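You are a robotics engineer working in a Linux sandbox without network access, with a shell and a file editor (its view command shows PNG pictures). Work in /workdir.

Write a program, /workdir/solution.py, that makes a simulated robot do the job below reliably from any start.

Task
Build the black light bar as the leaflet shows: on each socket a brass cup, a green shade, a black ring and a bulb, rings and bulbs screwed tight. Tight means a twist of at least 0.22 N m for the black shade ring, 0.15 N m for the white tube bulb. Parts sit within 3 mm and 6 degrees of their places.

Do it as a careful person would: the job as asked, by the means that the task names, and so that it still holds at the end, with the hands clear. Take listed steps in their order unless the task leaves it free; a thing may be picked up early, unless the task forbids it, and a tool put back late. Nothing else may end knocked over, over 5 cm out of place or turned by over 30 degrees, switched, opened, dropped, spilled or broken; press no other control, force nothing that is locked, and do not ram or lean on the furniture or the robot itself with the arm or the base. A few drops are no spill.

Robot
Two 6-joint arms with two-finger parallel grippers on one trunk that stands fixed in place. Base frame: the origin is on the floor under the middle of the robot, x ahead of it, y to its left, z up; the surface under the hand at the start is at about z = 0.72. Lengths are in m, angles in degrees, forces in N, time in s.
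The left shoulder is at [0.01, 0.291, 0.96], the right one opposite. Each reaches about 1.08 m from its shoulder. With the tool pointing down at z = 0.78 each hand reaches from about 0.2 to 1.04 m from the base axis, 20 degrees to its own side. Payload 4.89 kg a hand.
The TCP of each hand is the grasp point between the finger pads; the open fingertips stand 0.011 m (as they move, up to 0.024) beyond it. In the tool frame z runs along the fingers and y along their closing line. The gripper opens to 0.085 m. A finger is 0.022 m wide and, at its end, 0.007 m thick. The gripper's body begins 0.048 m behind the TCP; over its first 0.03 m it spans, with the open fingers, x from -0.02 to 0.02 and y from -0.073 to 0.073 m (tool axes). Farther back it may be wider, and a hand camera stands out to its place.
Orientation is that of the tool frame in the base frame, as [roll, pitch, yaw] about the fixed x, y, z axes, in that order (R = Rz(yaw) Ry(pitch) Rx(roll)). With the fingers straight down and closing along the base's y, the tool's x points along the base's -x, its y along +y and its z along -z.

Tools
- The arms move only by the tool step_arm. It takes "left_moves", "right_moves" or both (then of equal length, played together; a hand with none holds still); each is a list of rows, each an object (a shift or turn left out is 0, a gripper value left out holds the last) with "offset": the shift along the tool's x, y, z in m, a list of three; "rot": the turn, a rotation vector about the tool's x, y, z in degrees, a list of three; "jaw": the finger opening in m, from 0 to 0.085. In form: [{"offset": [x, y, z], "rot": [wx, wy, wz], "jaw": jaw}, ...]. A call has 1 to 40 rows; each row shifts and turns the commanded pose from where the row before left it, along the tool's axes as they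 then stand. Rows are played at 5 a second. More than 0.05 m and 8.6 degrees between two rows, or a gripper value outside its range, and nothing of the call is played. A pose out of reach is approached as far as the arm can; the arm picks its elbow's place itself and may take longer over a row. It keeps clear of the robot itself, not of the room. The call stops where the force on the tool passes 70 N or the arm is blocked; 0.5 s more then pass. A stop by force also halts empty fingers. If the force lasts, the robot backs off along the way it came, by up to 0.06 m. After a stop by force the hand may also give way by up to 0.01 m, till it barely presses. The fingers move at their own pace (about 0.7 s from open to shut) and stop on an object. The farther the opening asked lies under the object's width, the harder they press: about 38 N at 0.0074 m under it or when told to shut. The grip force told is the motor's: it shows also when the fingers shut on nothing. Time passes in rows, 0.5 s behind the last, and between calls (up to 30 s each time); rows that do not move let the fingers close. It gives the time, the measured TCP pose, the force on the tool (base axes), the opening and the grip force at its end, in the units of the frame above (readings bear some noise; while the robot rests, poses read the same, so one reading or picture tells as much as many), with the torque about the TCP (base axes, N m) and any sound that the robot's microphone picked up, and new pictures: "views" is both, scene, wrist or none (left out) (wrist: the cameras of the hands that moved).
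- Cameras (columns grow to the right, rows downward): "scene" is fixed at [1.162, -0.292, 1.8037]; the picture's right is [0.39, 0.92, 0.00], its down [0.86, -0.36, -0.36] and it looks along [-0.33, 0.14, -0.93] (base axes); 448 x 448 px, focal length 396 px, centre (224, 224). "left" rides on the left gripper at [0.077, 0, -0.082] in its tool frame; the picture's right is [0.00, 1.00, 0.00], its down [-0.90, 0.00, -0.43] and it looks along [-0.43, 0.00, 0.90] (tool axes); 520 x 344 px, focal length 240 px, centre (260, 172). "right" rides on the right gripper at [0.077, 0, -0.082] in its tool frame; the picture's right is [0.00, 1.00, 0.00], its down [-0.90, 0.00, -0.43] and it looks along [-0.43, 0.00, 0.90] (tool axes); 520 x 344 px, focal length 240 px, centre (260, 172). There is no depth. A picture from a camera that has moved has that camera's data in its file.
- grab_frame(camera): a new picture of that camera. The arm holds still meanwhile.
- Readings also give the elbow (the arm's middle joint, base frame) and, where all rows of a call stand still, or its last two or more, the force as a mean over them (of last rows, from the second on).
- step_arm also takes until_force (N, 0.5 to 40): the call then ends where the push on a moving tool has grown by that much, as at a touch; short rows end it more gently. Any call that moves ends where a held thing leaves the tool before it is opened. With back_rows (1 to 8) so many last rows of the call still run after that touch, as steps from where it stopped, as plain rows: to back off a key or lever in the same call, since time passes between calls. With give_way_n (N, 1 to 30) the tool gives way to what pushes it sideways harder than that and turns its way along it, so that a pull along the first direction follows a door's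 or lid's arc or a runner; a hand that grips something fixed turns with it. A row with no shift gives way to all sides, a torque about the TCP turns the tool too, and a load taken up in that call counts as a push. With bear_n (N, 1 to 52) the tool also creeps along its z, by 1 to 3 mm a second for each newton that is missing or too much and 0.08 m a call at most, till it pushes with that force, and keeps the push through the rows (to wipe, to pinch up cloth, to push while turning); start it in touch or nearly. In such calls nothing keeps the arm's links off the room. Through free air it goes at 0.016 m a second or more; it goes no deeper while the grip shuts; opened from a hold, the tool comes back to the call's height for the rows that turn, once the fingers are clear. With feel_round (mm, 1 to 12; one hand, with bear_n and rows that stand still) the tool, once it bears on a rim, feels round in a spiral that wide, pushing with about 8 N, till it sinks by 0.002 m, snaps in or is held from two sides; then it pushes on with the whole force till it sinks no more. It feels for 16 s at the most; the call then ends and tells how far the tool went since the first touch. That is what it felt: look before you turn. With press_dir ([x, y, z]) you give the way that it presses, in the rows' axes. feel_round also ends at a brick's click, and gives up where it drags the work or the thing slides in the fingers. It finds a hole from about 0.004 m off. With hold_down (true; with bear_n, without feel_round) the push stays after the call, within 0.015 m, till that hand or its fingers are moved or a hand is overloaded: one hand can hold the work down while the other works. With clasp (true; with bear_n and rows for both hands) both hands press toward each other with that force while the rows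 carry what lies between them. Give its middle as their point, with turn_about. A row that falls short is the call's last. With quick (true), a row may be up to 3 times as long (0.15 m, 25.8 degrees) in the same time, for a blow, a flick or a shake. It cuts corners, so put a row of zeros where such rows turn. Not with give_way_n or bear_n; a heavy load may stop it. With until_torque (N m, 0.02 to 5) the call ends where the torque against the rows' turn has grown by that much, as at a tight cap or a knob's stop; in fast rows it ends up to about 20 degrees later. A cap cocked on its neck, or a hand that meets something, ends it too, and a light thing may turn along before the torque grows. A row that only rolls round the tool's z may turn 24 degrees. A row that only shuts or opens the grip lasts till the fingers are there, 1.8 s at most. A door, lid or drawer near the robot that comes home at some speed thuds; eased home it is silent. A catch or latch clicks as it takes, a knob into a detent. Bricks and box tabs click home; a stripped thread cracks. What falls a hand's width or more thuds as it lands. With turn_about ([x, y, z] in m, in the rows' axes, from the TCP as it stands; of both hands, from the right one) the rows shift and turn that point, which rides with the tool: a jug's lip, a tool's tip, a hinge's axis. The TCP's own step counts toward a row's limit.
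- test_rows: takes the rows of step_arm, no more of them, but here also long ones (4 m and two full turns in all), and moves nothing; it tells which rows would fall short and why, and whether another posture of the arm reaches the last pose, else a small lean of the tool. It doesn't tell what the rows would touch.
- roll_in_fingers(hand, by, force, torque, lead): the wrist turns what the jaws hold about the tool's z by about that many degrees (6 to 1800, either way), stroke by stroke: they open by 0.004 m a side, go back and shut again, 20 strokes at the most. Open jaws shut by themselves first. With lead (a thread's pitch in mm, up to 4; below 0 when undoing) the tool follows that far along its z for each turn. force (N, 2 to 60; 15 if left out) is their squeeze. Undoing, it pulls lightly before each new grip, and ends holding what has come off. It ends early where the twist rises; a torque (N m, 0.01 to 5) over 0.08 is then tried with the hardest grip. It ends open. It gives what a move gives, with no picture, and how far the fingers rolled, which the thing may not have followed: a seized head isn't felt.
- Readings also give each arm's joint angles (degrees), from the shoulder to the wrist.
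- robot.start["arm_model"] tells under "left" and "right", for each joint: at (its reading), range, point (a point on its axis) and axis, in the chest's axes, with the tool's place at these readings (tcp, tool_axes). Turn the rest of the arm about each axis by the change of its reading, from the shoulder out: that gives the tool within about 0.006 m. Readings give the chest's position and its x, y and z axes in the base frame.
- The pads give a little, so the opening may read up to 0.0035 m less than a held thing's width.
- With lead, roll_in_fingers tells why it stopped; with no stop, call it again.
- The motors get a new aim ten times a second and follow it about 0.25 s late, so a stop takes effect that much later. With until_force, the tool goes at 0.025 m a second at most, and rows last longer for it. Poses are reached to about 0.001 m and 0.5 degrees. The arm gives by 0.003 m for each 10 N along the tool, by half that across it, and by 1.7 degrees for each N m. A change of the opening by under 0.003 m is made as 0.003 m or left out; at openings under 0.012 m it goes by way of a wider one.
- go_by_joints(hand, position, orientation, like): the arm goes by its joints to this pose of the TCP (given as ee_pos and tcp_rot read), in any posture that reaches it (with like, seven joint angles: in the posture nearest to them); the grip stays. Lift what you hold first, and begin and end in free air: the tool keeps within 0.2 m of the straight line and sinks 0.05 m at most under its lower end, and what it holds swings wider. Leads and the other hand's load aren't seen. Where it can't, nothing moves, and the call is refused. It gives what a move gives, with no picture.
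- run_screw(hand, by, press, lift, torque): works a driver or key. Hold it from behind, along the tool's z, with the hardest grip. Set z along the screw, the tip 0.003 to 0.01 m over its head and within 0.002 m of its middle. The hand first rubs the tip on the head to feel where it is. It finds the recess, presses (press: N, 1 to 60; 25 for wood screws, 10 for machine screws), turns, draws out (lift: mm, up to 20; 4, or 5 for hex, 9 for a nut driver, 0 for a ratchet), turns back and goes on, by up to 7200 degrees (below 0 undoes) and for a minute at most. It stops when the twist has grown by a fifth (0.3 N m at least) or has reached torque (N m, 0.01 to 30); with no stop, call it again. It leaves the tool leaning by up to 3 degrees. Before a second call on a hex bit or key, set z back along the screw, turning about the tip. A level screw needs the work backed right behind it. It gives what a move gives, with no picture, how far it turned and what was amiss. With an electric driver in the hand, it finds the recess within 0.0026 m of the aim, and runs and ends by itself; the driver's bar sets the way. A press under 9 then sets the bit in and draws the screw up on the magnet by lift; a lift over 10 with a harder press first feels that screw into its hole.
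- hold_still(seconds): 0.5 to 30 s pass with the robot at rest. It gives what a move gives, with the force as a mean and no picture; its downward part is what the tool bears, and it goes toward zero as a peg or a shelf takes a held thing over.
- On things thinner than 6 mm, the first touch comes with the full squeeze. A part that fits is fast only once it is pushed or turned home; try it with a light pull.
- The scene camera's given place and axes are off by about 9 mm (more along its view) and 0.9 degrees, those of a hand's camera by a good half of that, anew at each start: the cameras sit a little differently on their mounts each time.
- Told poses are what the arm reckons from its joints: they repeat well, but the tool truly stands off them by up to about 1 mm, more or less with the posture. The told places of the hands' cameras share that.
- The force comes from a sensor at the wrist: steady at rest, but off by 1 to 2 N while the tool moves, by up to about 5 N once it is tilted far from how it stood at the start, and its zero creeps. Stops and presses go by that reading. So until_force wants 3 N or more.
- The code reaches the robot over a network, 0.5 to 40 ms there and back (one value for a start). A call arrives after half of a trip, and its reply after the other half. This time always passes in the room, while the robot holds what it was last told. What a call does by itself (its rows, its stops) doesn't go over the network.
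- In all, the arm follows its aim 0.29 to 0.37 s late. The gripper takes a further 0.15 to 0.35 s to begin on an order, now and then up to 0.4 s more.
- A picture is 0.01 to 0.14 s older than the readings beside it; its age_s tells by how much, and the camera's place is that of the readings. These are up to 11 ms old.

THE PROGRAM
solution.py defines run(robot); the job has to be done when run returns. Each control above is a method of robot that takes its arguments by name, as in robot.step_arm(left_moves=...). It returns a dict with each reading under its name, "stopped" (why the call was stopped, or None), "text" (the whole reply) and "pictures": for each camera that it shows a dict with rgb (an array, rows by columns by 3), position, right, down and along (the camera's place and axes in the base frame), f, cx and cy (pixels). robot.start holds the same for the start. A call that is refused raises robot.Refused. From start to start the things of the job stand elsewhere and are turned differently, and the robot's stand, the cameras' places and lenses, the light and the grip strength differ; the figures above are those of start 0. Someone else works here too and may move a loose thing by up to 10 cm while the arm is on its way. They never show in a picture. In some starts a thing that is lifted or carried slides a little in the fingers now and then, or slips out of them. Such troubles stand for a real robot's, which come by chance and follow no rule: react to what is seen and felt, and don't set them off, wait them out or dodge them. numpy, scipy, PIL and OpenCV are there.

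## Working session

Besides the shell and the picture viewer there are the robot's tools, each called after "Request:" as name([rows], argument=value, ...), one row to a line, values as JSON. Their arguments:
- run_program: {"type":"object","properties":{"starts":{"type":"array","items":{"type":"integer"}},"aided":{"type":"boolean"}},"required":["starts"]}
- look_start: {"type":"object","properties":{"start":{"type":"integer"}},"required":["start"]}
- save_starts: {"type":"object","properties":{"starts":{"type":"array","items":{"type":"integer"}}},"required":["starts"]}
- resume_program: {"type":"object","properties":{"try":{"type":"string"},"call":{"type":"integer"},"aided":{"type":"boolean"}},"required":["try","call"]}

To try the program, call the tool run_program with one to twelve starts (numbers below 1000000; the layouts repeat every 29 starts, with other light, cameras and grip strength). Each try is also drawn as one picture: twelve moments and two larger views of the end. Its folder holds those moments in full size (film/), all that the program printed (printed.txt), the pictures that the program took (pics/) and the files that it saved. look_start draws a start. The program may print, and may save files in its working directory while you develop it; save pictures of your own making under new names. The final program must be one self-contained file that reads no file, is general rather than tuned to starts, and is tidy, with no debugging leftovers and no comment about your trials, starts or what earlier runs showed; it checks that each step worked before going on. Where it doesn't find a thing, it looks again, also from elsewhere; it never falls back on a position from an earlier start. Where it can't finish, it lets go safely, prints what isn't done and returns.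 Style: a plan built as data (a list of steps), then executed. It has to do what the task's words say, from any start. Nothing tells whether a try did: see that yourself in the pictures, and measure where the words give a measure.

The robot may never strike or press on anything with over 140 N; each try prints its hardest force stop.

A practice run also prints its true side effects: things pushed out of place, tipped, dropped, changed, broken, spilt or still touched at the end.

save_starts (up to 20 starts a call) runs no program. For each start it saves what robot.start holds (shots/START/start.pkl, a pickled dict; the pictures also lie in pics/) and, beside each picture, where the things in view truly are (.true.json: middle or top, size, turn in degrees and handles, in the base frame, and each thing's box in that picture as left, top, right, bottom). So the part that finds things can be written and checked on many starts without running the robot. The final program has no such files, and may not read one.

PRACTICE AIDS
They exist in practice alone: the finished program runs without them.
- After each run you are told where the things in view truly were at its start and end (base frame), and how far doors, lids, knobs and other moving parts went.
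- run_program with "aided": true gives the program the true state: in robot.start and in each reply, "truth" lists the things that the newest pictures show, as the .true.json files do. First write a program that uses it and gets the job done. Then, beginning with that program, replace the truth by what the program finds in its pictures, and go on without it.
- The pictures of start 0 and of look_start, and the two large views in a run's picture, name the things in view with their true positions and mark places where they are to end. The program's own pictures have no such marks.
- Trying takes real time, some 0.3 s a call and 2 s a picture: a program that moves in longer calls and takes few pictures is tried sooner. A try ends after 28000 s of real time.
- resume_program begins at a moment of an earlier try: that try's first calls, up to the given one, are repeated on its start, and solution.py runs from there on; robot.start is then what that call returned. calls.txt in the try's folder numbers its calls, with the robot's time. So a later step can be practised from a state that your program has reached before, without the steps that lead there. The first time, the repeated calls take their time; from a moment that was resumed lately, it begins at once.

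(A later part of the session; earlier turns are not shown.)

```bash
cd /workdir && cat src/c_plan.py
```

```text
# ------------------------------------------------------------------ grasp planning

class Part(NamedTuple):
    """How a part is held and where it ends. Heights are those of its foot over the table."""
    width: float        # across the grip
    set_down: float     # where it comes to rest when put on its socket
    home: float         # where it is when the job is done
    pitch: float = 0.0  # of its thread, in mm
    twist: float = 0.0  # that it is tightened with, in N m


PARTS = {
    "cup": Part(0.054, 0.025, 0.025),
    "shade": Part(0.005, 0.051, 0.051),
    "ring": Part(0.0545, 0.063, 0.054, 3.0, 0.42),
    "bulb": Part(0.045, 0.0625, 0.0525, 3.6, 0.32),
}
SCREWING = {"ring": 0.0075, "bulb": 0.054}   # the fingertips' height over the part's foot
BULB_BASE = 0.026                            # the width of a bulb's screw base
GRIP_SLACK = 0.0038                          # how far the opening may differ from the width of what it holds
STROKE_START = -60                           # the wrist's roll where screwing begins
STAGING = 2.5                                # what a stop on the table is reckoned to cost
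HOVER = 0.085
SPINS = turn(Z, np.arange(0, 360, 6.0))


class Grasp(NamedTuple):
    """The tool's pose in a part's frame, the width that it holds, its opening on the way, and its cost."""
    pose: np.ndarray
    width: float
    opening: float
    cost: float

    @property
    def sets(self):
        """Whether a part that is held so can be set on a socket."""
        return self.pose[2, 2] < -0.4 and self.width != BULB_BASE


def grip_pose(width, pitch, height, depth, side=0.0):
    """The tool, pitched about its closing line, with its fingertips this far past a point of the part."""
    return shift((0, side, height)) @ turn(Y, 180 + pitch) @ shift((depth - finger_tip(width)) * Z)


def grasps(kind, pose):
    """The ways to hold a part that rests in this pose, best first, each good at any spin about its axis."""
    part, upright, found = PARTS[kind], pose[2, 2] > 0.8, []

    def add(cost, *grip, width=part.width):
        held = grip_pose(width, *grip)
        found.append(Grasp(held, width, width + 0.0155, cost))
        if kind != "shade":
            found.append(Grasp(held, width, width + 0.008, cost + 0.6))

    if kind == "shade":
        for pitch, side in product((0, -12, 12, -24, 24), (0.061, -0.061)):
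            add(abs(pitch) / 20, pitch, 0.037, 0.009, side)
    elif upright and kind == "bulb":
        for pitch in (0, -15, 15, -30, 30, -45, 45, 55):
            add(abs(pitch) / 50, pitch, 0.074, 0.012)
    elif upright:
        for pitch in range(-42, 43, 7):
            lean, depth = np.radians(abs(pitch)), 0.0075 if abs(pitch) > 25 else 0.014 if kind == "cup" else 0.009
            tips = 0.0052 if kind == "cup" else 0.0032
            add((pitch / 25) ** 2 + abs(pitch) / 50, pitch, tips + depth * np.cos(lean) + 0.011 * np.sin(lean), depth)
    else:
        pitches = (36, 43, 50, 57, 64, 72, 81, 90, 102, 114, 124, 133, 142)
        for pitch, sign, depth in product(pitches, (1, -1), (0.011, 0.0045)):
            cost = 0.3 * (sign < 0) + 0.8 * (depth < 0.01)
            if kind == "bulb":
                add(cost, sign * pitch, 0.068, depth)
                add(cost + 0.3, sign * pitch, 0.056, depth)
                add(cost + 2.0, sign * pitch, 0.013, depth, width=BULB_BASE)
            else:
                add(cost, sign * pitch, KINDS[kind].middle, depth)
    return sorted(found, key=lambda grasp: grasp.cost)


def way_out(tools):
    """The steepest way up that keeps a part between the fingers."""
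    closing = tools[..., :3, 1]
    return unit(Z - closing * closing[..., 2:])


def table_tracks(tools):
    """Tool poses on the way between a part on the table and the hover over it."""
    return np.stack([shift(way_out(tools) * rise) @ tools for rise in (0, 0.02, 0.045, HOVER)], 1)


def socket_tracks(kind, tools):
    """Tool poses on the way between a part set down on its socket and the hover over it."""
    top = SOCKET_TOP - PARTS[kind].set_down + 0.015
    return np.stack([shift(rise * Z) @ tools for rise in (0, top / 2, top)], 1)


def release_opening(kind):
    return PARTS[kind].width + 0.009


class Move(NamedTuple):
    """One carry: who takes what how, and where the tool is at the pick and at the set-down."""
    cost: float
    arm: Arm
    thing: Thing
    grasp: Grasp
    pick: np.ndarray
    drop: np.ndarray
    socket: int = None


def cheapest(moves):
    return min((move for move in moves if move and np.isfinite(move.cost)), key=lambda move: move.cost, default=None)


class Planner:
    """Chooses carries and screwing postures that are in reach and clear of everything."""

    def __init__(self, room):
        self.room = room

    def picks(self, arm, poses, grasp, without):
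        """For each pose of a part on the table: the cost of taking it with this grasp, and the tool's pose."""
        tools = poses[:, None] @ SPINS @ grasp.pose
        cost = np.where((tools[..., 2, 2] < -0.5) & (np.abs(tools[..., 2, 1]) < 0.62), 5 * tools[..., 2, 1] ** 2, np.inf)
        able = np.isfinite(cost)
        cost[able] += self.room.strain(arm, table_tracks(tools[able]), hand_balls(grasp.opening), without)
        best = np.arange(len(poses)), cost.argmin(1)
        return cost[best] + grasp.cost, tools[best]

    def pick(self, arm, thing, grasp):
        cost, tools = self.picks(arm, thing.pose[None], grasp, (thing,))
        return cost[0], tools[0]

    def set_on(self, arm, thing, hold, socket, like=None):
        """The cost and the tool's pose for setting a part on a socket, the tool being at hold in the part's frame."""
        tools = self.room.seat(socket, PARTS[thing.kind].set_down) @ SPINS @ hold
        cost = self.room.strain(arm, socket_tracks(thing.kind, tools), hand_balls(release_opening(thing.kind)), (thing,))
        if like is not None:
            cost += np.array([gap(like, tool)[1] for tool in tools]) / 60
        return cost.min(), tools[cost.argmin()]

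    def direct(self, thing, socket, arms):
        """The best single carry of a part to a socket, or None."""
        best = None
        for grasp in grasps(thing.kind, thing.pose):
            if best and grasp.cost > best.cost:
                break
            for arm in arms if grasp.sets else ():
                taking, pick = self.pick(arm, thing, grasp)
                if np.isfinite(taking):
                    setting, drop = self.set_on(arm, thing, grasp.pose, socket)
                    best = cheapest([best, Move(taking + setting, arm, thing, grasp, pick, drop, socket)])
        return best

    def free_spots(self, thing, count=40):
        """Open places on the table, well apart from each other."""
        spots, others = self.room.spots, [other for other in self.room.things + self.room.bounds if other is not thing]
        room = np.min([other.distance(spots + (TABLE + 0.015) * Z) for other in others], axis=0)
        chosen = []
        for index in np.argsort(-room):
            if room[index] > KINDS[thing.kind].size + 0.01 and len(chosen) < count:
                if all(np.linalg.norm(spots[index] - spot) > 0.055 for spot in chosen):
                    chosen.append(spots[index])
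        return np.reshape(chosen, (-1, 3))

    def aside(self, thing, socket, arms, later=None):
        """The best carry of a part to another place on the table, from where it can later go to the socket."""
        spots, yaws = self.free_spots(thing), turn(Z, np.arange(0, 360, 20.0))
        motions = shift(spots)[:, None] @ yaws @ shift(-thing.middle * (1, 1, 0))
        onward = np.zeros(motions.shape[:2])
        if socket is not None:
            rests = motions[:, :1 if thing.axis[2] > 0.8 else None] @ thing.pose
            onward = onward + (later or self).onward(thing, rests.reshape(-1, 4, 4), socket).reshape(rests.shape[:2])
        motions, onward = motions[np.isfinite(onward)], onward[np.isfinite(onward)]
        moves = []
        for arm in arms:
            ways = [(*self.pick(arm, thing, grasp), grasp) for grasp in grasps(thing.kind, thing.pose)]
            for taking, pick, grasp in sorted(ways, key=lambda way: way[0])[:8]:
                if np.isfinite(taking) and len(motions):
                    drops = motions @ pick
                    cost = onward + self.room.strain(arm, table_tracks(drops), hand_balls(grasp.opening), (thing,))
                    cost += np.linalg.norm(drops[:, :3, 3] - pick[:3, 3], axis=1)
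                    moves.append(Move(STAGING + taking + cost.min(), arm, thing, grasp, pick, drops[cost.argmin()]))
        return cheapest(moves)

    def onward(self, thing, rests, socket):
        """What it would cost to bring a part from each of these resting poses to a socket."""
        cost = np.full(len(rests), np.inf)
        for arm in self.room.arms if len(rests) else ():
            ways = [(self.set_on(arm, thing, grasp.pose, socket)[0], grasp) for grasp in grasps(thing.kind, rests[0])
                    if grasp.sets and grasp.cost < 0.7]
            for setting, grasp in sorted(ways, key=lambda way: way[0] + way[1].cost)[:4]:
                if np.isfinite(setting):
                    cost = np.minimum(cost, setting + self.picks(arm, rests, grasp, (thing,))[0])
        return cost

    def next_move(self, kind, socket):
        """The next carry that brings a part of this kind nearer to the socket, with the other sockets in mind."""
        arms, parts = self.room.arms, self.room.loose(kind)
        later = [other for other in range(len(SOCKETS)) if other != socket and not self.room.on(other, kind)]
        moves = {(part, goal): self.direct(part, goal, arms) for part in parts for goal in [socket] + later}
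        cost = {key: min(move.cost, 2 * STAGING) if move else 2 * STAGING for key, move in moves.items()}
        orders = [order for order in permutations(parts) if order and moves[order[0], socket]]
        order = min(orders, key=lambda order: sum(cost[key] for key in zip(order, [socket] + later)), default=None)
        move = order and moves[order[0], socket]
        if not move or move.cost > STAGING + 1:
            move = cheapest([move] + [self.aside(part, socket, arms) for part in parts])
        if not move:
            move = cheapest(self.aside(other, None, arms) for other in self.room.things
                            if other.kind in PARTS and other.socket is None
                            and any(0 < np.linalg.norm(other.middle - part.middle) < 0.12 for part in parts))
        if not move:
            raise Trouble(f"no {kind} can be reached")
        return move

    def early_move(self):
        """A carry that takes a part from where the shades, once they are on, would bar the way to it; or None."""
        room = copy(self.room)
        room.things = [thing for thing in room.things if thing.kind != "shade"]
        room.things += [Thing("shade", room.seat(socket, PARTS["shade"].home), socket) for socket in range(len(SOCKETS))]
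        later, parts = Planner(room), room.loose("ring") + room.loose("bulb")
        for part in parts:
            cost = np.inf
            for grasp, arm in product(grasps(part.kind, part.pose), room.arms):
                if cost > STAGING:
                    cost = min(cost, later.picks(arm, part.pose[None], grasp, parts)[0][0] - grasp.cost / 2)
            move = self.aside(part, 1, room.arms, later) if cost > STAGING else None
            if move and move.cost < cost + 2 * STAGING:
                return move
        return None

    def over_socket(self, thing, arms):
        """The arm and the tool's pose for screwing a part: along its axis, or leaning a little to gain reach."""
        part, height, options = PARTS[thing.kind], thing.pose[2, 3] - self.room.bar.pose[2, 3], []
        for arm in arms:
            hand = hand_balls(part.width + 0.008)
            tool = self.room.seat(thing.socket, height) @ grip_pose(part.width, 0, SCREWING[thing.kind], 0)
            outward = unit((tool[:3, 3] - arm.base) * (1, 1, 0))
            for lean in (0, 1.5, 3, 4.5, 6):
                tools = about(tool[:3, 3], turn(np.cross(outward, Z), lean)) @ tool @ SPINS
                tracks = np.stack([shift(rise * Z) @ tools for rise in (part.home - height, 0, 0.035)], 1)
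                joints = arm.joints(tracks)
                if arm.in_range(joints).all(-1).any():
                    roll = joints[:, 0, 5]
                    cost = self.room.strain(arm, tracks[np.abs(roll) < 130], hand, (thing,)).max()
                    options.append((cost + lean / 2, arm, tools[np.abs(roll - STROKE_START).argmin()]))
        cost, arm, tool = min(options, key=lambda option: option[0], default=(np.inf, None, None))
        if not np.isfinite(cost):
            raise Trouble(f"the {thing.kind} on socket {thing.socket + 1} can't be reached from above")
        return arm, tool

    def kept(self, move, before):
        """The same carry for a part that has turned out to be a little off its former pose, or None if it won't do."""
        thing, hand = move.thing, hand_balls(move.grasp.opening)
        pick = thing.pose @ np.linalg.inv(before) @ move.pick
        strain = self.room.strain(move.arm, table_tracks(pick[None]), hand, (thing,))[0]
        return move._replace(pick=pick) if strain < move.cost + 0.5 else None

    def set_down(self, arm, thing, grasp):
        """The tool's pose for laying a held part on the table, near to where it is now."""
        rests = yawed(thing.kind, lying(thing.kind))[::2] if thing.kind == "bulb" else STANDING[None]
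        rests = (shift(self.free_spots(thing))[:, None] @ rests).reshape(-1, 4, 4)
        cost, tools = self.picks(arm, rests, grasp, (thing,))
        cost += 3 * np.linalg.norm(rests[:, :3, 3] - thing.middle, axis=1)
        if not np.isfinite(cost).any():
            raise Trouble(f"there is no place to put the {thing.kind} down")
        return tools[cost.argmin()]

    def viewpoints(self, hand, target, distance):
        """Tool poses, well clear of everything, from which a hand's camera looks at a point; and their costs."""
        leans = np.array([turn(Y, 180 + pitch) @ turn(X, roll) for pitch in (-20, 0, 20, 40) for roll in (-20, 0, 20)])
        tools = (SPINS[::3, None] @ leans).reshape(-1, 4, 4)
        tools = shift(target - tools[:, :3, :3] @ place(hand.camera, distance * Z)) @ tools
        tools = tools[(tools @ hand.camera)[:, 2, 2] < -0.72]
        cost = self.room.strain(hand.arm, tools[:, None], hand.balls())
        tools, cost = tools[np.isfinite(cost)], cost[np.isfinite(cost)]
        roomy = self.room.clearance(hand.arm, hand.arm.joints(tools), hand.balls()) > 0.029
        return tools[roomy], cost[roomy]

    def vantage(self, hands, target):
        """The hand and the tool's pose that give the easiest view of a point from above, or None."""
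        views = [(cost + (tool @ hand.camera)[2, 2], hand, tool)
                 for hand in hands for tool, cost in zip(*self.viewpoints(hand, target, 0.3))]
        return min(views, key=lambda view: view[0])[1:] if views else None

    def calibration_views(self, hand):
        """Tool poses that show the sockets from near and far, and from directions as different as may be."""
        tops = np.array([self.room.seat(socket, SOCKET_TOP + 0.003)[:3, 3] for socket in range(len(SOCKETS))])
        chosen = []
        for socket, distance in ((0, 0.2), (2, 0.2), (1, 0.2), (0, 0.32), (2, 0.32), (1, 0.32), (1, 0.26)):
            tools, cost = self.viewpoints(hand, tops[socket], distance)
            hidden = np.array([(~hand.sight(tool).shows(tops, self.room.all("leaflet"))).sum() for tool in tools])
            novelty = np.array([min([gap(other, tool)[1] for other in chosen] + [90]) for tool in tools])
            if (hidden < 2).any():
                chosen.append(tools[np.where(hidden < 2, np.sqrt(novelty) - cost - hidden, -np.inf).argmax()])
        return sorted(chosen, key=lambda tool: hand.arm.joints(tool)[5])

    def socket_view(self, hand, hover, socket):
        """A pose near the hover from which the camera sees the socket past the part in the hand."""
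        rim = place(self.room.seat(socket, SOCKET_TOP), 0.019 * spokes(np.arange(12) * np.pi / 6))
        offsets = np.array([away * way + up * Z for away in (0.03, 0.06, 0.09) for up in (0.01, 0.04, 0.07)
                            for way in spokes(np.arange(8) * np.pi / 4)])
        tools = shift(offsets) @ hover
        joints = hand.arm.joints(tools)
        able = hand.arm.in_range(joints)
        able[able] = self.room.clearance(hand.arm, joints[able], hand.balls(), (hand.held,)) > 0.008
        others = [thing for thing in self.room.things if thing is not hand.held and thing.kind != "bar"]

        def merit(index):
            held = Thing(hand.held.kind, tools[index] @ np.linalg.inv(hand.hold))
            return hand.sight(tools[index]).shows(rim, others + [held], 0.002).mean() - 2 * np.linalg.norm(offsets[index])

        return tools[max(np.flatnonzero(able), key=merit)] if able.any() else hover
```

```bash
cd /workdir && cat src/d_vision.py
```

```text
# -------------------------------------------------------------------------- vision

LIKELY, SEEN, GOOD = 0.36, 0.48, 0.62       # agreements: worth a closer look, there, and well fitted


@dataclass(eq=False)
class Mount:
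    """How a camera truly sits, in the frame in which it is told to sit."""
    pose: np.ndarray

    @property
    def middle(self):
        return np.zeros(3)


class Match(NamedTuple):
    """Edge points of a thing, in its own frame, and the lines in a picture on which they were seen."""
    view: "View"
    thing: Thing
    points: np.ndarray
    pixels: np.ndarray
    normals: np.ndarray
    weights: np.ndarray

    def misses(self):
        return ((self.view.pixels(place(self.thing.pose, self.points)) - self.pixels) * self.normals).sum(1)


class View:
    """A picture, the camera that took it, and balls round the parts of the robot that may be in the way."""

    def __init__(self, picture, mount, shields):
        self.told = frame(np.stack([picture[name] for name in ("right", "down", "along")], 1), picture["position"])
        self.mount, self.shields = mount, shields
        self.focal, self.centre = picture["f"], np.array([picture["cx"], picture["cy"]]) - 0.5
        self.rgb = cv2.GaussianBlur(np.asarray(picture["rgb"], np.float32), (0, 0), 0.6)

    @property
    def pose(self):
        return self.told @ self.mount.pose

    @property
    def eye(self):
        return self.pose[:3, 3]

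    def pixels(self, points):
        seen = local(self.pose, points)
        return seen[..., :2] / np.maximum(seen[..., 2:], 1e-3) * self.focal + self.centre

    def scale(self, point):
        """Pixels to the metre at a point."""
        return self.focal / max(local(self.pose, point)[2], 0.03)

    def sample(self, image, pixels):
        return cv2.remap(image, pixels.astype(np.float32), None, cv2.INTER_LINEAR, borderMode=cv2.BORDER_REPLICATE)

    def frames(self, pixels):
        return ((pixels > 2) & (pixels < np.array(self.rgb.shape[1::-1]) - 3)).all(-1)

    def shows(self, points, things, margin=-0.0004):
        """Which points are in the picture and hidden neither by the robot nor by one of the things."""
        free = self.frames(self.pixels(points))
        away = np.linalg.norm(points - self.eye, axis=1)
        rays = (points - self.eye) / away[:, None]
        for centres, radii, solid in [(*self.shields, None)] + [(t.middle[None], KINDS[t.kind].size, t) for t in things]:
            along = rays @ (centres - self.eye).T
            beside = ((centres - self.eye) ** 2).sum(1) - along ** 2
            if solid is None:
                free &= ~((beside < radii ** 2) & (along > 0) & (along < away[:, None])).any(1)
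                continue
            crossing = np.flatnonzero(free & (beside[:, 0] < (radii + margin) ** 2) & (along[:, 0] - radii < away))
            depths = np.minimum(along[crossing] + np.linspace(-radii, radii, 90), away[crossing, None] - 0.002)
            free[crossing] = solid.distance(self.eye + depths[..., None] * rays[crossing, None]).min(1) > margin
        return free

    def edges(self, thing, things):
        edges = thing.edges(self.eye)
        return edges.only(self.shows(edges.points, {thing, *things}))

    def match(self, thing, things, reach):
        """Seek each visible edge point of a thing this many pixels to either side of where it should be."""
        points, runs, outs, cues = self.edges(thing, things)
        if not len(points):
            return Match(self, thing, points, np.zeros((0, 2)), np.zeros((0, 2)), np.zeros(0))
        pixels = self.pixels(points)
        normals = unit(self.pixels(points + 1e-4 * runs) - pixels)[:, ::-1] * (1, -1)
        normals *= np.sign(((self.pixels(points + 1e-4 * outs) - pixels) * normals).sum(1))[:, None]
        offsets = np.arange(-reach - 1.5, reach + 1.6, 0.5)
        across = pixels[:, None] + offsets[:, None] * normals[:, None]
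        profile = sum(self.sample(self.rgb, across + side * normals[:, None, ::-1] * (1, -1)) for side in (-1, 0, 1)) / 3
        step = (profile[:, :-4] - profile[:, 4:]) / (profile.mean((1, 2), keepdims=True) + 12)
        step = np.where(cues.any(1)[:, None], np.einsum("nmc,nc->nm", step, cues), np.abs(step).mean(2))
        before, here, after, offsets = step[:, :-2], step[:, 1:-1], step[:, 2:], offsets[3:-3]
        peaks = np.where((here >= before) & (here > after), here, 0)
        best = np.arange(len(points)), (np.tanh(peaks / 0.4) * np.exp(-(offsets / reach) ** 2 / 2)).argmax(1)
        fine = (before - after)[best] / np.minimum(4 * (before + after - 2 * here)[best], -1e-6)
        found = pixels + (offsets[best[1]] + np.clip(fine, -0.25, 0.25))[:, None] * normals
        weights = np.clip((peaks[best] - 0.03) / 0.12, 0, 1)
        return Match(self, thing, local(thing.pose, points), found, normals, weights)

    def agreement(self, thing, things, least=0.25):
        """The share of a thing's visible edges that the picture bears out; lower where less than the least share shows."""
        match = self.match(thing, things, 2)
        slack = max(0.8, 0.0009 * self.scale(thing.middle))
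        borne = np.minimum(2 * match.weights, 1) * np.exp(-(match.misses() / slack) ** 2 / 2)
        return float(borne.sum() / max(len(borne), least * len(thing.edges(self.eye).points)))

    def search(self, kind, rests, spots, count):
        """The poses, each a resting pose shifted to one of the spots, at which a thing's edges stand out most."""
        sort = KINDS[kind]
        spots = spots[self.frames(self.pixels(spots + place(rests[0], sort.middle * Z)))]
        if not len(spots):
            return []
        span = np.linalg.norm(self.eye - (spots.mean(0) + TABLE * Z))
        logs = np.log(cv2.GaussianBlur(self.rgb, (0, 0), max(0.3, 0.3 * sort.grid * self.focal / span)) + 12)
        tiles = np.unique(np.floor((spots - spots.min(0)) / (0.2 * span)), axis=0, return_inverse=True)[1].ravel()
        scores = np.zeros((len(spots), len(rests)))
        for tile, (index, rest) in product(range(tiles.max() + 1), enumerate(rests)):
            group = spots[tiles == tile]
            thing = Thing(kind, shift(group.mean(0)) @ rest)
            edges = thing.edges(self.eye)
            edges = edges.only(np.linspace(0, len(edges.points) - 1, 48).astype(int))
            inner, outer = (self.pixels(edges.points + side * sort.grid * edges.outs + (group - group.mean(0))[:, None])
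                            for side in (-0.8, 0.8))
            step = self.sample(logs, inner) - self.sample(logs, outer)
            step = np.where(edges.cues.any(1), np.einsum("snc,nc->sn", step, edges.cues), np.abs(step.sum(2)) / 5)
            scores[tiles == tile, index] = (np.tanh(step / 0.2) * self.frames(outer)).mean(1)
        poses, best = [], scores.max(1)
        while len(poses) < count and best.max() > 0.1:
            spot = best.argmax()
            poses.append(shift(spots[spot]) @ rests[scores[spot].argmax()])
            best[np.linalg.norm(spots - spots[spot], axis=1) < 0.5 * sort.size] = 0
        return poses


class Freedom(NamedTuple):
    """How far something may be off: along and about three axes, in metres and degrees."""
    shifts: tuple
    turns: tuple
    axes: np.ndarray = np.eye(3)


ON_TABLE = Freedom((0.02, 0.02, 0.0001), (0.03, 0.03, 15))
ROUGHLY = Freedom((0.02, 0.02, 0.02), (0.03, 0.03, 15))
NEARLY_FIXED = Freedom((0.004, 0.004, 0.0001), (0.03, 0.03, 0.3))
IN_BLOCK = Freedom((0.003, 0.003, 0.0001), (1, 1, 0.1))
ON_SOCKET = Freedom((0.002, 0.002, 0.01), (4, 4, 0.1))
ANYHOW = Freedom((0.01, 0.01, 0.01), (15, 15, 15))
HAND_CAMERA = Freedom((0.006, 0.006, 0.006), (0.6, 0.6, 0.6))
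SCENE_CAMERA = Freedom((0.01, 0.01, 0.02), (1.0, 1.0, 1.0))


class Fit:
    """Moves things and camera mounts, within their freedom, until they agree with the edges in pictures."""

    def __init__(self, freedoms):
        self.freedoms = freedoms
        self.slots = {body: slice(6 * index, 6 * index + 6) for index, body in enumerate(freedoms)}
        self.starts = {body: (body.pose, body.middle) for body in freedoms}
        self.spread = np.concatenate([np.r_[f.shifts, np.radians(f.turns)] for f in freedoms.values()])
        self.state = np.zeros(len(self.spread))

    def slopes(self, match):
        """How the misses of a match change with the state."""
        view, thing = match.view, match.thing
        points = place(thing.pose, match.points)
        seen = local(view.pose, points)
        pull = np.c_[match.normals, -(match.normals * seen[:, :2]).sum(1) / seen[:, 2]] * view.focal / seen[:, 2:]
        slopes = np.zeros((len(points), len(self.state)))
        for body, arms, pulls in ((view.mount, seen, -pull), (thing, points - thing.middle, pull @ view.pose[:3, :3].T)):
            if body in self.slots:
                axes = self.freedoms[body].axes
                slopes[:, self.slots[body]] = np.c_[pulls @ axes, np.cross(arms, pulls) @ axes]
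        return slopes * self.spread

    def solve(self, matches, slack):
        """Settle on these matches; one that misses by much more than slack pixels counts for little."""
        for _ in range(4):
            stiffness, load = np.eye(len(self.state)), -self.state
            for match in matches:
                misses, slopes = match.misses(), self.slopes(match)
                weighted = slopes.T * match.weights / (1 + (misses / slack) ** 2)
                stiffness, load = stiffness + weighted @ slopes, load - weighted @ misses
            self.state = self.state + np.linalg.solve(stiffness, load)
            for body, (pose, middle) in self.starts.items():
                offset, spin = (self.state * self.spread)[self.slots[body]].reshape(2, 3) @ self.freedoms[body].axes.T
                body.pose = shift(offset) @ about(middle, frame(Rotation.from_rotvec(spin).as_matrix())) @ pose

    def run(self, pairs, things, reach):
        """Match and solve in turn on pairs of a view and a thing, from this reach in metres down to a pixel or two."""
        for share in (1.0, 0.6, 0.3, 0.15, 0.0):
            reaches = [max(2.0, np.ceil(share * reach * view.scale(thing.middle))) for view, thing in pairs]
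            matches = [view.match(thing, things, pixels) for (view, thing), pixels in zip(pairs, reaches)]
            self.solve(matches, max(reaches) / 4)


def locate(view, thing, others, freedom, motions, least=0.25):
    """Fit a thing from where it should be and, till it fits well, from after each of these motions.

    Returns the best agreement and its pose; the thing itself stays as it is."""
    best = 0.0, thing.pose
    for motion in [np.eye(4), *motions]:
        if best[0] < GOOD:
            trial = Thing(thing.kind, motion @ thing.pose)
            Fit({trial: freedom}).run([(view, trial)], others, 0.004)
            best = max(best, (view.agreement(trial, others, least), trial.pose), key=lambda pair: pair[0])
    return best


def nudges(*distances):
    """Level shifts to all sides by each of these distances."""
    return shift([way * distance for distance in distances
                  for way in spokes(np.linspace(0, 2 * np.pi, round(distance / 0.001), endpoint=False))])


def patch(centre, half, step):
    """A square grid of spots on the floor plan."""
    axes = [np.arange(middle - reach, middle + reach + 1e-9, step) for middle, reach in zip(centre[:2], np.broadcast_to(half, 2))]
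    return np.stack(np.meshgrid(*axes, [0.0]), -1).reshape(-1, 3)


def yawed(kind, rest):
    return turn(Z, np.arange(0.0, 360, KINDS[kind].turn_step)) @ rest


def overlaps(thing, others):
    if thing.kind not in PARTS:
        return any(other.distance(thing.middle) < 0.01 for other in others)
    centres, radii = thing.balls()
    return any((other.distance(centres) - 0.3 * radii).min() < 0 or
               np.linalg.norm(other.middle - thing.middle) < 0.02 for other in others)


def candidates(view, kind, rests, spots, known, count):
    """Things of a kind that a view may show on these spots, each with its agreement, the likeliest first."""
    found = []
    for pose in view.search(kind, rests, spots, count):
        thing = Thing(kind, pose)
        Fit({thing: ROUGHLY if kind == "leaflet" else ON_TABLE}).run([(view, thing)], known, 1.5 * KINDS[kind].grid)
        if not overlaps(thing, known):
            found.append((view.agreement(thing, known, 0.6), thing))
    return sorted(found, key=lambda pair: -pair[0])
```

```bash
cd /workdir && cat src/e_hand.py src/f_survey.py
```

```text
# --------------------------------------------------------------------------- motion

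class Rig:
    """The robot's controls and its latest readings."""

    def __init__(self, robot):
        self.robot, self.readings = robot, dict(robot.start)

    def call(self, control, **arguments):
        try:
            reply = getattr(self.robot, control)(**arguments)
        except self.robot.Refused as refusal:
            raise Trouble(f"{control} was refused: {refusal}") from None
        self.readings.update(reply)
        return reply


def eased(length, stride):
    """Shares of a way at which to put rows so that the hand gathers and loses speed gently."""
    times = np.linspace(0, 1, int(1.5 * length / stride + 2.5 * min(length / stride, 1)) + 2)[1:]
    return times ** 2 * (3 - 2 * times)


def between(start, end, shares):
    spin = Rotation.from_matrix(start[:3, :3].T @ end[:3, :3]).as_rotvec()
    axes = start[:3, :3] @ Rotation.from_rotvec(np.outer(shares, spin)).as_matrix()
    return frame(axes, start[:3, 3] + np.outer(shares, end[:3, 3] - start[:3, 3]))


class Hand:
    """One arm and its gripper: where they are, what they hold, and their moves."""

    STILL = {"offset": [0.0, 0.0, 0.0]}
    TURN_AS_LENGTH = 0.0055   # a degree of turn counts as this much way when rows are spaced

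    def __init__(self, rig, room, arm):
        self.rig, self.room, self.arm, self.side = rig, room, arm, arm.side
        self.mount = Mount(np.eye(4))
        self.view = self.camera = None                  # the last view, and the camera's pose in the tool frame
        self.held = self.hold = self.grasp = None       # a part, the tool's pose in its frame, and the grasp

    def reading(self, name):
        return np.array(self.rig.readings[f"{self.side}_{name}"], float)

    @property
    def pose(self):
        return frame(Rotation.from_euler("xyz", self.reading("tcp_rot"), degrees=True).as_matrix(), self.reading("ee_pos"))

    @property
    def joints(self):
        return self.arm.joints(self.pose)

    @property
    def opening(self):
        return min(float(self.reading("opening")), 0.085)

    def balls(self):
        """Balls round the hand and what it holds, in the tool frame."""
        balls = hand_balls(self.opening)
        if self.held:
            centres, radii = Thing(self.held.kind, np.linalg.inv(self.hold)).balls()
            balls = np.r_[balls, np.c_[centres, radii, np.zeros_like(radii)]]
        return balls

    def play(self, rows, **options):
        """Play rows; returns the last reply, whose stop, if any, is the caller's to judge."""
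        for first in range(0, len(rows), 40):
            reply = self.rig.call("step_arm", **{f"{self.side}_moves": rows[first:first + 40]}, **options)
            if reply["stopped"]:
                break
        if self.held:
            self.held.pose = self.pose @ np.linalg.inv(self.hold)
            if "left the tool" in (reply["stopped"] or "") or abs(self.opening - self.grasp.width) > GRIP_SLACK:
                lost, self.held = self.held, None
                raise Trouble(f"the {lost.kind} slipped out of the {self.side} hand")
        return reply

    def follow(self, poses, **options):
        steps = np.linalg.inv(np.r_[self.pose[None], poses[:-1]]) @ poses
        spins = Rotation.from_matrix(steps[:, :3, :3]).as_rotvec(degrees=True)
        reply = self.play([{"offset": step[:3, 3].tolist(), "rot": spin.tolist()} for step, spin in zip(steps, spins)], **options)
        if reply["stopped"] and not options:
            raise Trouble(f"the {self.side} arm stopped: {reply['stopped']}")
        return reply

    def line(self, goal, stride=0.015):
        """Go straight to a pose through free air."""
        length, turned = gap(self.pose, goal)
        self.follow(between(self.pose, goal, eased(length + turned * self.TURN_AS_LENGTH, stride)))

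    def feel(self, goal, force):
        """Go slowly and straight toward a pose; returns whether something was touched on the way."""
        count = int(gap(self.pose, goal)[0] / 0.003) + 1
        return bool(self.follow(between(self.pose, goal, np.arange(1, count + 1) / count), until_force=force)["stopped"])

    def sweep(self, way):
        """Go through joint postures, coming to rest at each."""
        for start, end in zip(way, way[1:]):
            shares = np.linspace(0, 1, 25)
            tools = self.arm.tool(start + shares[:, None] * (end - start))
            gone = np.r_[0, np.cumsum([max(length, turned * self.TURN_AS_LENGTH) for length, turned in map(gap, tools, tools[1:])])]
            if gone[-1] > 1e-4:
                shares = np.interp(eased(gone[-1], 0.028 if self.held else 0.04) * gone[-1], gone, shares)
                self.follow(self.arm.tool(start + shares[:, None] * (end - start)))

    def travel(self, goal):
        """Go to a pose by a way that is clear of everything."""
        self.sweep(self.room.route(self.arm, self.joints, self.arm.joints(goal), self.balls(), (self.held,)))
        length, turned = gap(self.pose, goal)
        if length > 0.01 or turned > 3:
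            raise Trouble(f"the {self.side} arm fell short by {length * 1000:.0f} mm and {turned:.0f} degrees")

    def park(self):
        if np.abs(self.joints - Arm.PARKED).max() > 2:
            self.travel(self.arm.tool(Arm.PARKED))

    def set_jaw(self, opening):
        if abs(opening - self.opening) > 0.001:
            self.play([{"jaw": float(np.clip(opening, 0, 0.085))}] + [self.STILL] * 4)

    def grip(self, thing, grasp, pick):
        """Shut the fingers firmly on a part and make sure that it is between them."""
        self.set_jaw(grasp.width - 0.014)
        if abs(self.opening - grasp.width) > GRIP_SLACK:
            found = self.opening
            self.set_jaw(grasp.opening)
            raise Trouble(f"the fingers found {found * 1000:.0f} mm where the {thing.kind} should be")
        off_centre = local(self.pose, pick[:3, 3])[1]
        thing.pose = shift(-off_centre * self.pose[:3, 1]) @ thing.pose
        self.held, self.hold, self.grasp = thing, np.linalg.inv(thing.pose) @ self.pose, grasp

    def release(self, opening):
        self.held = None
        self.set_jaw(opening)

    def shields(self, tool):
        balls = hand_balls(self.opening)
        balls = balls[balls[:, 0] < 0.04]
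        return place(tool, balls[:, :3]), balls[:, 3] + 0.0015

    def look(self):
        picture = self.play([self.STILL] * 2, views="wrist")["pictures"][self.side]
        self.view = View(picture, self.mount, self.shields(self.pose))
        self.camera = np.linalg.inv(self.pose) @ self.view.told
        return self.view

    def sight(self, tool):
        """The geometry of the view that the camera would have with the tool at this pose."""
        view = copy(self.view)
        view.told, view.shields = tool @ self.camera, self.shields(tool)
        return view

    def back_off(self):
        """Rise from wherever the fingers are to where they are over everything on the table."""
        poses = shift(np.arange(0.005, 0.17, 0.005)[:, None] * way_out(self.pose)) @ self.pose
        poses = poses[(poses[:, 2, 3] < TABLE + 0.2) & np.logical_and.accumulate(self.arm.in_range(self.arm.joints(poses)))]
        if len(poses):
            self.line(poses[-1], 0.008)


def make_way(hands, worker):
    """Only one arm is over the table at a time."""
    for hand in hands:
        if hand is not worker:
            hand.park()


# ---------------------------------------------------------------- finding the things

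WORK_AREA = (0.7, 0.0), (0.45, 0.8)         # middle and half size of the floor plan that the arms can reach


def find_bar(view, centre, half):
    """The bar is where three sockets stand in a row. Returns its agreement and the bar as it appears."""
    spots = patch(centre, half, KINDS["socket"].grid)
    sockets = [thing.pose[:3, 3] for _, thing in candidates(view, "socket", [STANDING], spots, [], 14)]
    found = []
    for a, b in combinations(sockets, 2):
        steps = np.linalg.norm(b - a) / (SOCKETS[1] - SOCKETS[0])
        for middle in [(a + b) / 2] if abs(steps - 2) < 0.15 else [a, b] if abs(steps - 1) < 0.08 else []:
            bar = Thing("bar", shift(middle) @ turn(Z, np.degrees(np.arctan2(*(b - a)[1::-1]))))
            Fit({bar: ROUGHLY}).run([(view, bar)], [], 0.006)
            found.append((view.agreement(bar, [], 0.8), bar))
    return max(found, key=lambda pair: pair[0], default=(0.0, None))


def find_more(view, kind, rests, spots, known, count):
    """Up to count things of a kind that a view shows and that are not known yet, each with its agreement."""
    for thing in known:
        spots = spots[thing.distance(spots + place(rests[0], KINDS[kind].middle * Z)) > 0.008]
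    found = candidates(view, kind, rests, spots, known, 2 * count + 4)
    if kind == "bulb":
        for block, hole in product([thing for thing in known if thing.kind == "block"], BLOCK_HOLES):
            bulb = Thing(kind, block.pose @ shift((hole, 0, 0.004)))
            Fit({bulb: IN_BLOCK}).run([(view, bulb)], known, 0.005)
            found.append((view.agreement(bulb, known, 0.6), bulb))
    kept = []
    for agreement, thing in sorted(found, key=lambda pair: -pair[0]):
        if len(kept) < count and not overlaps(thing, [other for _, other in kept]):
            kept.append((agreement, thing))
    return kept


def usual_rests(kind):
    """The poses in which a thing is laid out on the table."""
    if kind in ("block", "leaflet"):
        return yawed(kind, STANDING)
    return yawed(kind, lying(kind)) if kind == "bulb" else [STANDING]


class TableMap:
    """Where the views show bare table, on a grid that runs along and across the bar. The scene view comes first."""

    STEP = 0.01

    def __init__(self, views, bar, things):
        self.pose = bar.pose
        self.along, self.across = np.arange(-80, 81) * self.STEP, np.arange(-70, 71) * self.STEP
        self.points = place(self.pose, np.stack(np.meshgrid(self.along, self.across, [0.0], indexing="ij"), -1)[:, :, 0])
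        maps, sample = [], bar.distance(self.points) < 0.12
        for view in views:
            seen = view.shows(self.points.reshape(-1, 3), things, 0.008).reshape(sample.shape)
            colour = np.log(view.sample(cv2.GaussianBlur(view.rgb, (0, 0), 1.0), view.pixels(self.points)) + 8)
            if (seen & sample).sum() > 100:
                colour -= np.median(colour[seen & sample], axis=0)
                light = colour.mean(-1)
                tint = np.linalg.norm(colour - light[..., None], axis=-1)
                maps.append((seen, seen & (tint < 0.11) & (np.abs(light) < 0.8)))
                sample = maps[0][1]
        self.seen, self.bare = np.any(maps, axis=0)
        near = np.abs(self.along) < 0.45
        self.sides = [self.edge(self.across, [(s[near].T, b[near].T) for s, b in maps], way, 0.25) for way in (-1, 1)]
        self.within = (self.across > self.sides[0][0] + 0.025) & (self.across < self.sides[1][0] - 0.025)
        self.ends = [self.edge(self.along, [(s[:, self.within], b[:, self.within]) for s, b in maps], way, 0.12)
                     for way in (-1, 1)]

    def edge(self, places, maps, way, share):
        """How far the table goes one way, and whether it was seen to end there; the hand cameras are believed first."""
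        farthest = 0.0
        for seen, bare in maps[::-1]:
            order = np.flatnonzero((places * way > 0) & (seen.sum(1) >= 18))[::way]
            beyond = bare[order].sum(1) < share * seen[order].sum(1)
            for index in range(3, len(order) - 2):
                if beyond[index:index + 8].all() and not beyond[index - 1] and abs(order[index] - order[index - 1]) == 1:
                    return places[order[index]] - way * self.STEP / 2, True
            farthest = max([farthest, *np.abs(places[order])])
        return way * farthest, False

    def spots(self, step, inset):
        """Spots on the floor plan that lie this far inside the table's edges."""
        low, high = np.array([(end[0], side[0]) for end, side in zip(self.ends, self.sides)])
        return place(self.pose, patch((low + high) / 2, (high - low) / 2 - inset, step)) * (1, 1, 0)

    def open_spots(self, step):
        """Spots on the table where a part could be, which leaves out the middle of any clutter."""
        spots = self.spots(step, 0.012)
        clutter = cv2.blur((self.seen & ~self.bare).astype(np.float32), (13, 13))
        cells = np.rint((local(self.pose, spots)[:, :2] - (self.along[0], self.across[0])) / self.STEP).astype(int)
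        return spots[clutter[tuple(np.clip(cells, 0, np.array(clutter.shape) - 1).T)] < 0.62]

    def bounds(self, things):
        """Places to keep out of: a wall where the table ends, and whatever else stands on it beyond the job."""
        def beyond(way, start, height):
            return Box((0.5, 2.0, height), self.pose @ shift((way * (start + 0.5), 0, 0)))

        boxes = []
        unknown = (self.seen & ~self.bare)[:, self.within].sum(1) >= 5
        unknown |= self.seen[:, self.within].mean(1) < 0.3
        for way, (end, ends) in zip((-1, 1), self.ends):
            job = max(way * local(self.pose, thing.middle)[0] + min(KINDS[thing.kind].size, 0.06) for thing in things)
            clear = min(way * self.along[unknown & (way * self.along > job + 0.02)], default=0.8) - 0.015
            if ends:
                boxes.append(beyond(way, way * end + 0.033, 2.0))
            if not ends or clear < way * end - 0.06:
                boxes += [beyond(way, clear, 0.1), beyond(way, clear + 0.17, 0.3)]
        return boxes


class Eyes:
    """Finds the things and keeps the room's record of them true."""

    def __init__(self, rig, room, hands):
        self.rig, self.room, self.hands = rig, room, hands
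        self.mount = Mount(np.eye(4))
        self.views, self.table, self.phantoms = [], None, []

    def overview(self):
        """The scene camera's view, with both arms parked."""
        for hand in self.hands:
            hand.park()
        picture = self.rig.call("grab_frame", camera="scene")["pictures"]["scene"]
        balls = [hand.arm.balls(hand.joints, hand.balls())[:2] for hand in self.hands]
        return View(picture, self.mount, [np.concatenate(column) for column in zip(*balls)])

    def survey(self):
        """Find the bar, the furniture of the job and the parts, as exactly as uncalibrated cameras allow."""
        self.views = [self.overview()] + [hand.look() for hand in self.hands]
        things = self.room.things = []
        sightings = (find_bar(view, *WORK_AREA) for view in self.views)
        things += islice((bar for agreement, bar in sightings if agreement > SEEN), 1)
        if not things:
            raise Trouble("the bar is nowhere to be seen")
        self.find_furniture("leaflet", patch(*WORK_AREA, KINDS["leaflet"].grid))
        self.settle()
        self.table = TableMap(self.views, self.room.bar, things)
        self.find_furniture("block", self.table.spots(KINDS["block"].grid, 0.03))
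        self.complete(self.views[0], LIKELY)
        self.settle()
        self.map_table()

    def find_furniture(self, kind, spots):
        things = self.room.things
        sightings = (pair for view in self.views for pair in find_more(view, kind, usual_rests(kind), spots, things, 1))
        things += list(islice((thing for agreement, thing in sightings if agreement > SEEN + 0.05), 1))
        if not self.room.all(kind):
            raise Trouble(f"the {kind} is nowhere to be seen")

    def settle(self, bar=None):
        """Correct the scene camera so that all that it shows stands on the table, and the bar where it is known to be."""
        view, things = self.views[0], self.room.things
        matches = [view.match(thing, things, 2) for thing in things]
        for thing in things:
            if thing.kind not in PARTS:
                thing.pose = shift((TABLE - thing.pose[2, 3]) * Z) @ thing.pose
        freedoms = {self.mount: SCENE_CAMERA, **{thing: ON_TABLE._replace(shifts=(1, 1, 1e-4)) for thing in things}}
        if bar is not None:
            del freedoms[self.room.bar]
            self.room.bar.pose = bar
        fit = Fit(freedoms)
        for slack in (30, 5, 1):
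            fit.solve(matches, slack)

    def map_table(self):
        self.table = TableMap(self.views, self.room.bar, self.room.things)
        self.room.bounds = self.table.bounds(self.room.things)
        self.room.spots = self.table.spots(0.02, 0.075)

    def calibrate(self, planner):
        """Learn how the hand cameras sit by looking at the sockets from several sides; then correct the scene camera."""
        bar = Thing("bar", self.room.bar.pose)
        matches = []
        for hand in self.hands:
            seen = []
            for tool in planner.calibration_views(hand):
                hand.travel(tool)
                view = hand.look()
                agreement, apparent = find_bar(view, bar.middle, 0.23)
                if agreement > SEEN and np.linalg.norm((apparent.middle - bar.middle)[:2]) < 0.07:
                    apparent.pose = apparent.pose @ turn(Z, 180 * (apparent.pose[:3, 0] @ bar.pose[:3, 0] < 0))
                    seen.append(view.match(apparent, [], 2)._replace(thing=bar))
            hand.park()
            if len(seen) < 4:
                raise Trouble(f"the {hand.side} camera saw too little of the sockets")
            matches += seen
        fit = Fit({bar: ON_TABLE._replace(shifts=(1, 1, 1e-4)), **{hand.mount: HAND_CAMERA for hand in self.hands}})
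        for slack in (30, 5, 1):
            fit.solve(matches, slack)
        fit.run([(match.view, bar) for match in matches], [], 0.003)
        if np.median([match.view.agreement(bar, []) for match in matches]) < SEEN:
            raise Trouble("the views of the sockets don't agree")
        self.settle(bar.pose)
        self.map_table()

    def missing(self):
        return [kind for kind in ("shade", "bulb", "cup", "ring") if len(self.room.all(kind)) < len(SOCKETS)]

    def complete(self, view, least, fallen=False, near=None):
        """Add the missing parts that this view shows."""
        things = self.room.things
        for kind in self.missing():
            spots = self.table.open_spots(KINDS[kind].grid)
            if near is not None:
                spots = spots[np.linalg.norm(spots[:, :2] - near[:2], axis=1) < 0.2]
            count = len(SOCKETS) - len(self.room.all(kind))
            found = find_more(view, kind, usual_rests(kind), spots, things, count + len(self.phantoms))
            if fallen and kind in ("cup", "ring"):
                found += find_more(view, kind, yawed(kind, lying(kind))[:180 // KINDS[kind].turn_step], spots, things, count)
            for agreement, thing in sorted(found, key=lambda pair: -pair[0]):
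                fooled = view.mount is self.mount and any(np.linalg.norm(thing.middle - p) < 0.02 for p in self.phantoms)
                if agreement > least and kind in self.missing() and not fooled and not overlaps(thing, things):
                    things.append(thing)

    def refit(self, view, thing, least):
        """Bring a thing on the table to where a view shows it, if that is near where it was."""
        in_block = thing.kind == "bulb" and thing.axis[2] > 0.8
        freedom = IN_BLOCK._replace(shifts=(0.01, 0.01, 1e-4)) if in_block else ON_TABLE
        agreement, pose = locate(view, thing, self.room.without(thing), freedom, nudges(0.006, 0.012))
        if agreement > least:
            thing.pose = pose
        return agreement > least

    def in_sight(self, view, thing):
        return len(view.edges(thing, self.room.things).points) > 0.5 * len(thing.edges(view.eye).points)

    def look_round(self, hand, target):
        """Take a close look at a part and its neighbours; those that have gone are sought near by."""
        view, things = hand.look(), self.room.things
        near = [thing for thing in things if thing.socket is None and thing.kind in (*PARTS, "block")
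                and thing.distance(target.middle) < 0.1 and (thing is target or self.in_sight(view, thing))]
        for thing in near:
            if not self.refit(view, thing, SEEN if thing is target else 0.2) and thing.kind in PARTS:
                things.remove(thing)
                self.phantoms.append(thing.middle)
        if any(thing not in things for thing in near):
            self.complete(view, GOOD, near=target.middle)
            if self.missing():
                raise Trouble(f"a {self.missing()[0]} is no longer where it was")

    def take_stock(self, planner):
        """Look the whole table over; parts that the scene camera doesn't show are sought with the hand cameras."""
        view = self.overview()
        self.refit_bar(view)
        for thing in [thing for thing in self.room.things if thing.socket is None and thing.kind in PARTS]:
            if self.in_sight(view, thing) and not self.refit(view, thing, LIKELY):
                self.room.things.remove(thing)
        self.complete(view, SEEN + 0.1, fallen=True)
        self.seek(planner)
        self.complete(view, LIKELY, fallen=True)
        if self.missing():
            raise Trouble(f"a {self.missing()[0]} is nowhere to be seen")

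    def seek(self, planner):
        for spot in sorted(self.table.spots(0.2, 0.1), key=lambda spot: np.linalg.norm(spot - self.room.bar.middle)):
            vantage = planner.vantage(self.hands, spot + TABLE * Z) if self.missing() else None
            if vantage:
                hand, tool = vantage
                make_way(self.hands, hand)
                hand.travel(tool)
                self.complete(hand.look(), SEEN + 0.1, fallen=True, near=spot)

    def refit_bar(self, view):
        """Bring the bar, with what is on it, to where a view shows it; returns the agreement."""
        bar = self.room.bar
        agreement, pose = locate(view, bar, self.room.without(bar), NEARLY_FIXED, nudges(0.005), 0.05)
        if agreement > LIKELY:
            self.room.move_bar(pose)
        return agreement

    def refit_hold(self, view, hand):
        """See how the part sits in the fingers; returns the agreement."""
        thing, others = hand.held, [other for other in self.room.things if other is not hand.held]
        best = 0.0, thing.pose
        for slide, reach in ((0.002, 0.003), (0.008, 0.008), (0.015, 0.015)):
            if best[0] < GOOD:
                thing.pose = hand.pose @ np.linalg.inv(hand.hold)
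                tilt = 1000 * slide
                freedom = Freedom((slide, 0.0005, slide), (tilt if thing.kind == "shade" else 0.7, tilt, 0.7), hand.pose[:3, :3])
                Fit({thing: freedom}).run([(view, thing)], others, reach)
                best = max(best, (view.agreement(thing, others) - 5 * slide, thing.pose), key=lambda pair: pair[0])
        if best[0] > LIKELY:
            hand.hold = np.linalg.inv(best[1]) @ hand.pose
        thing.pose = hand.pose @ np.linalg.inv(hand.hold)
        return best[0]

    def seating(self, view, thing):
        """For a part on a socket: its agreement, the height of its foot over the table, and its tilt."""
        seen = Thing(thing.kind, thing.pose)
        others = [other for other in self.room.things if other is not thing]
        Fit({seen: ON_SOCKET}).run([(view, seen)], others, 0.005)
        return view.agreement(seen, others), seen.pose[2, 3] - TABLE, angle(seen.axis, Z)
```

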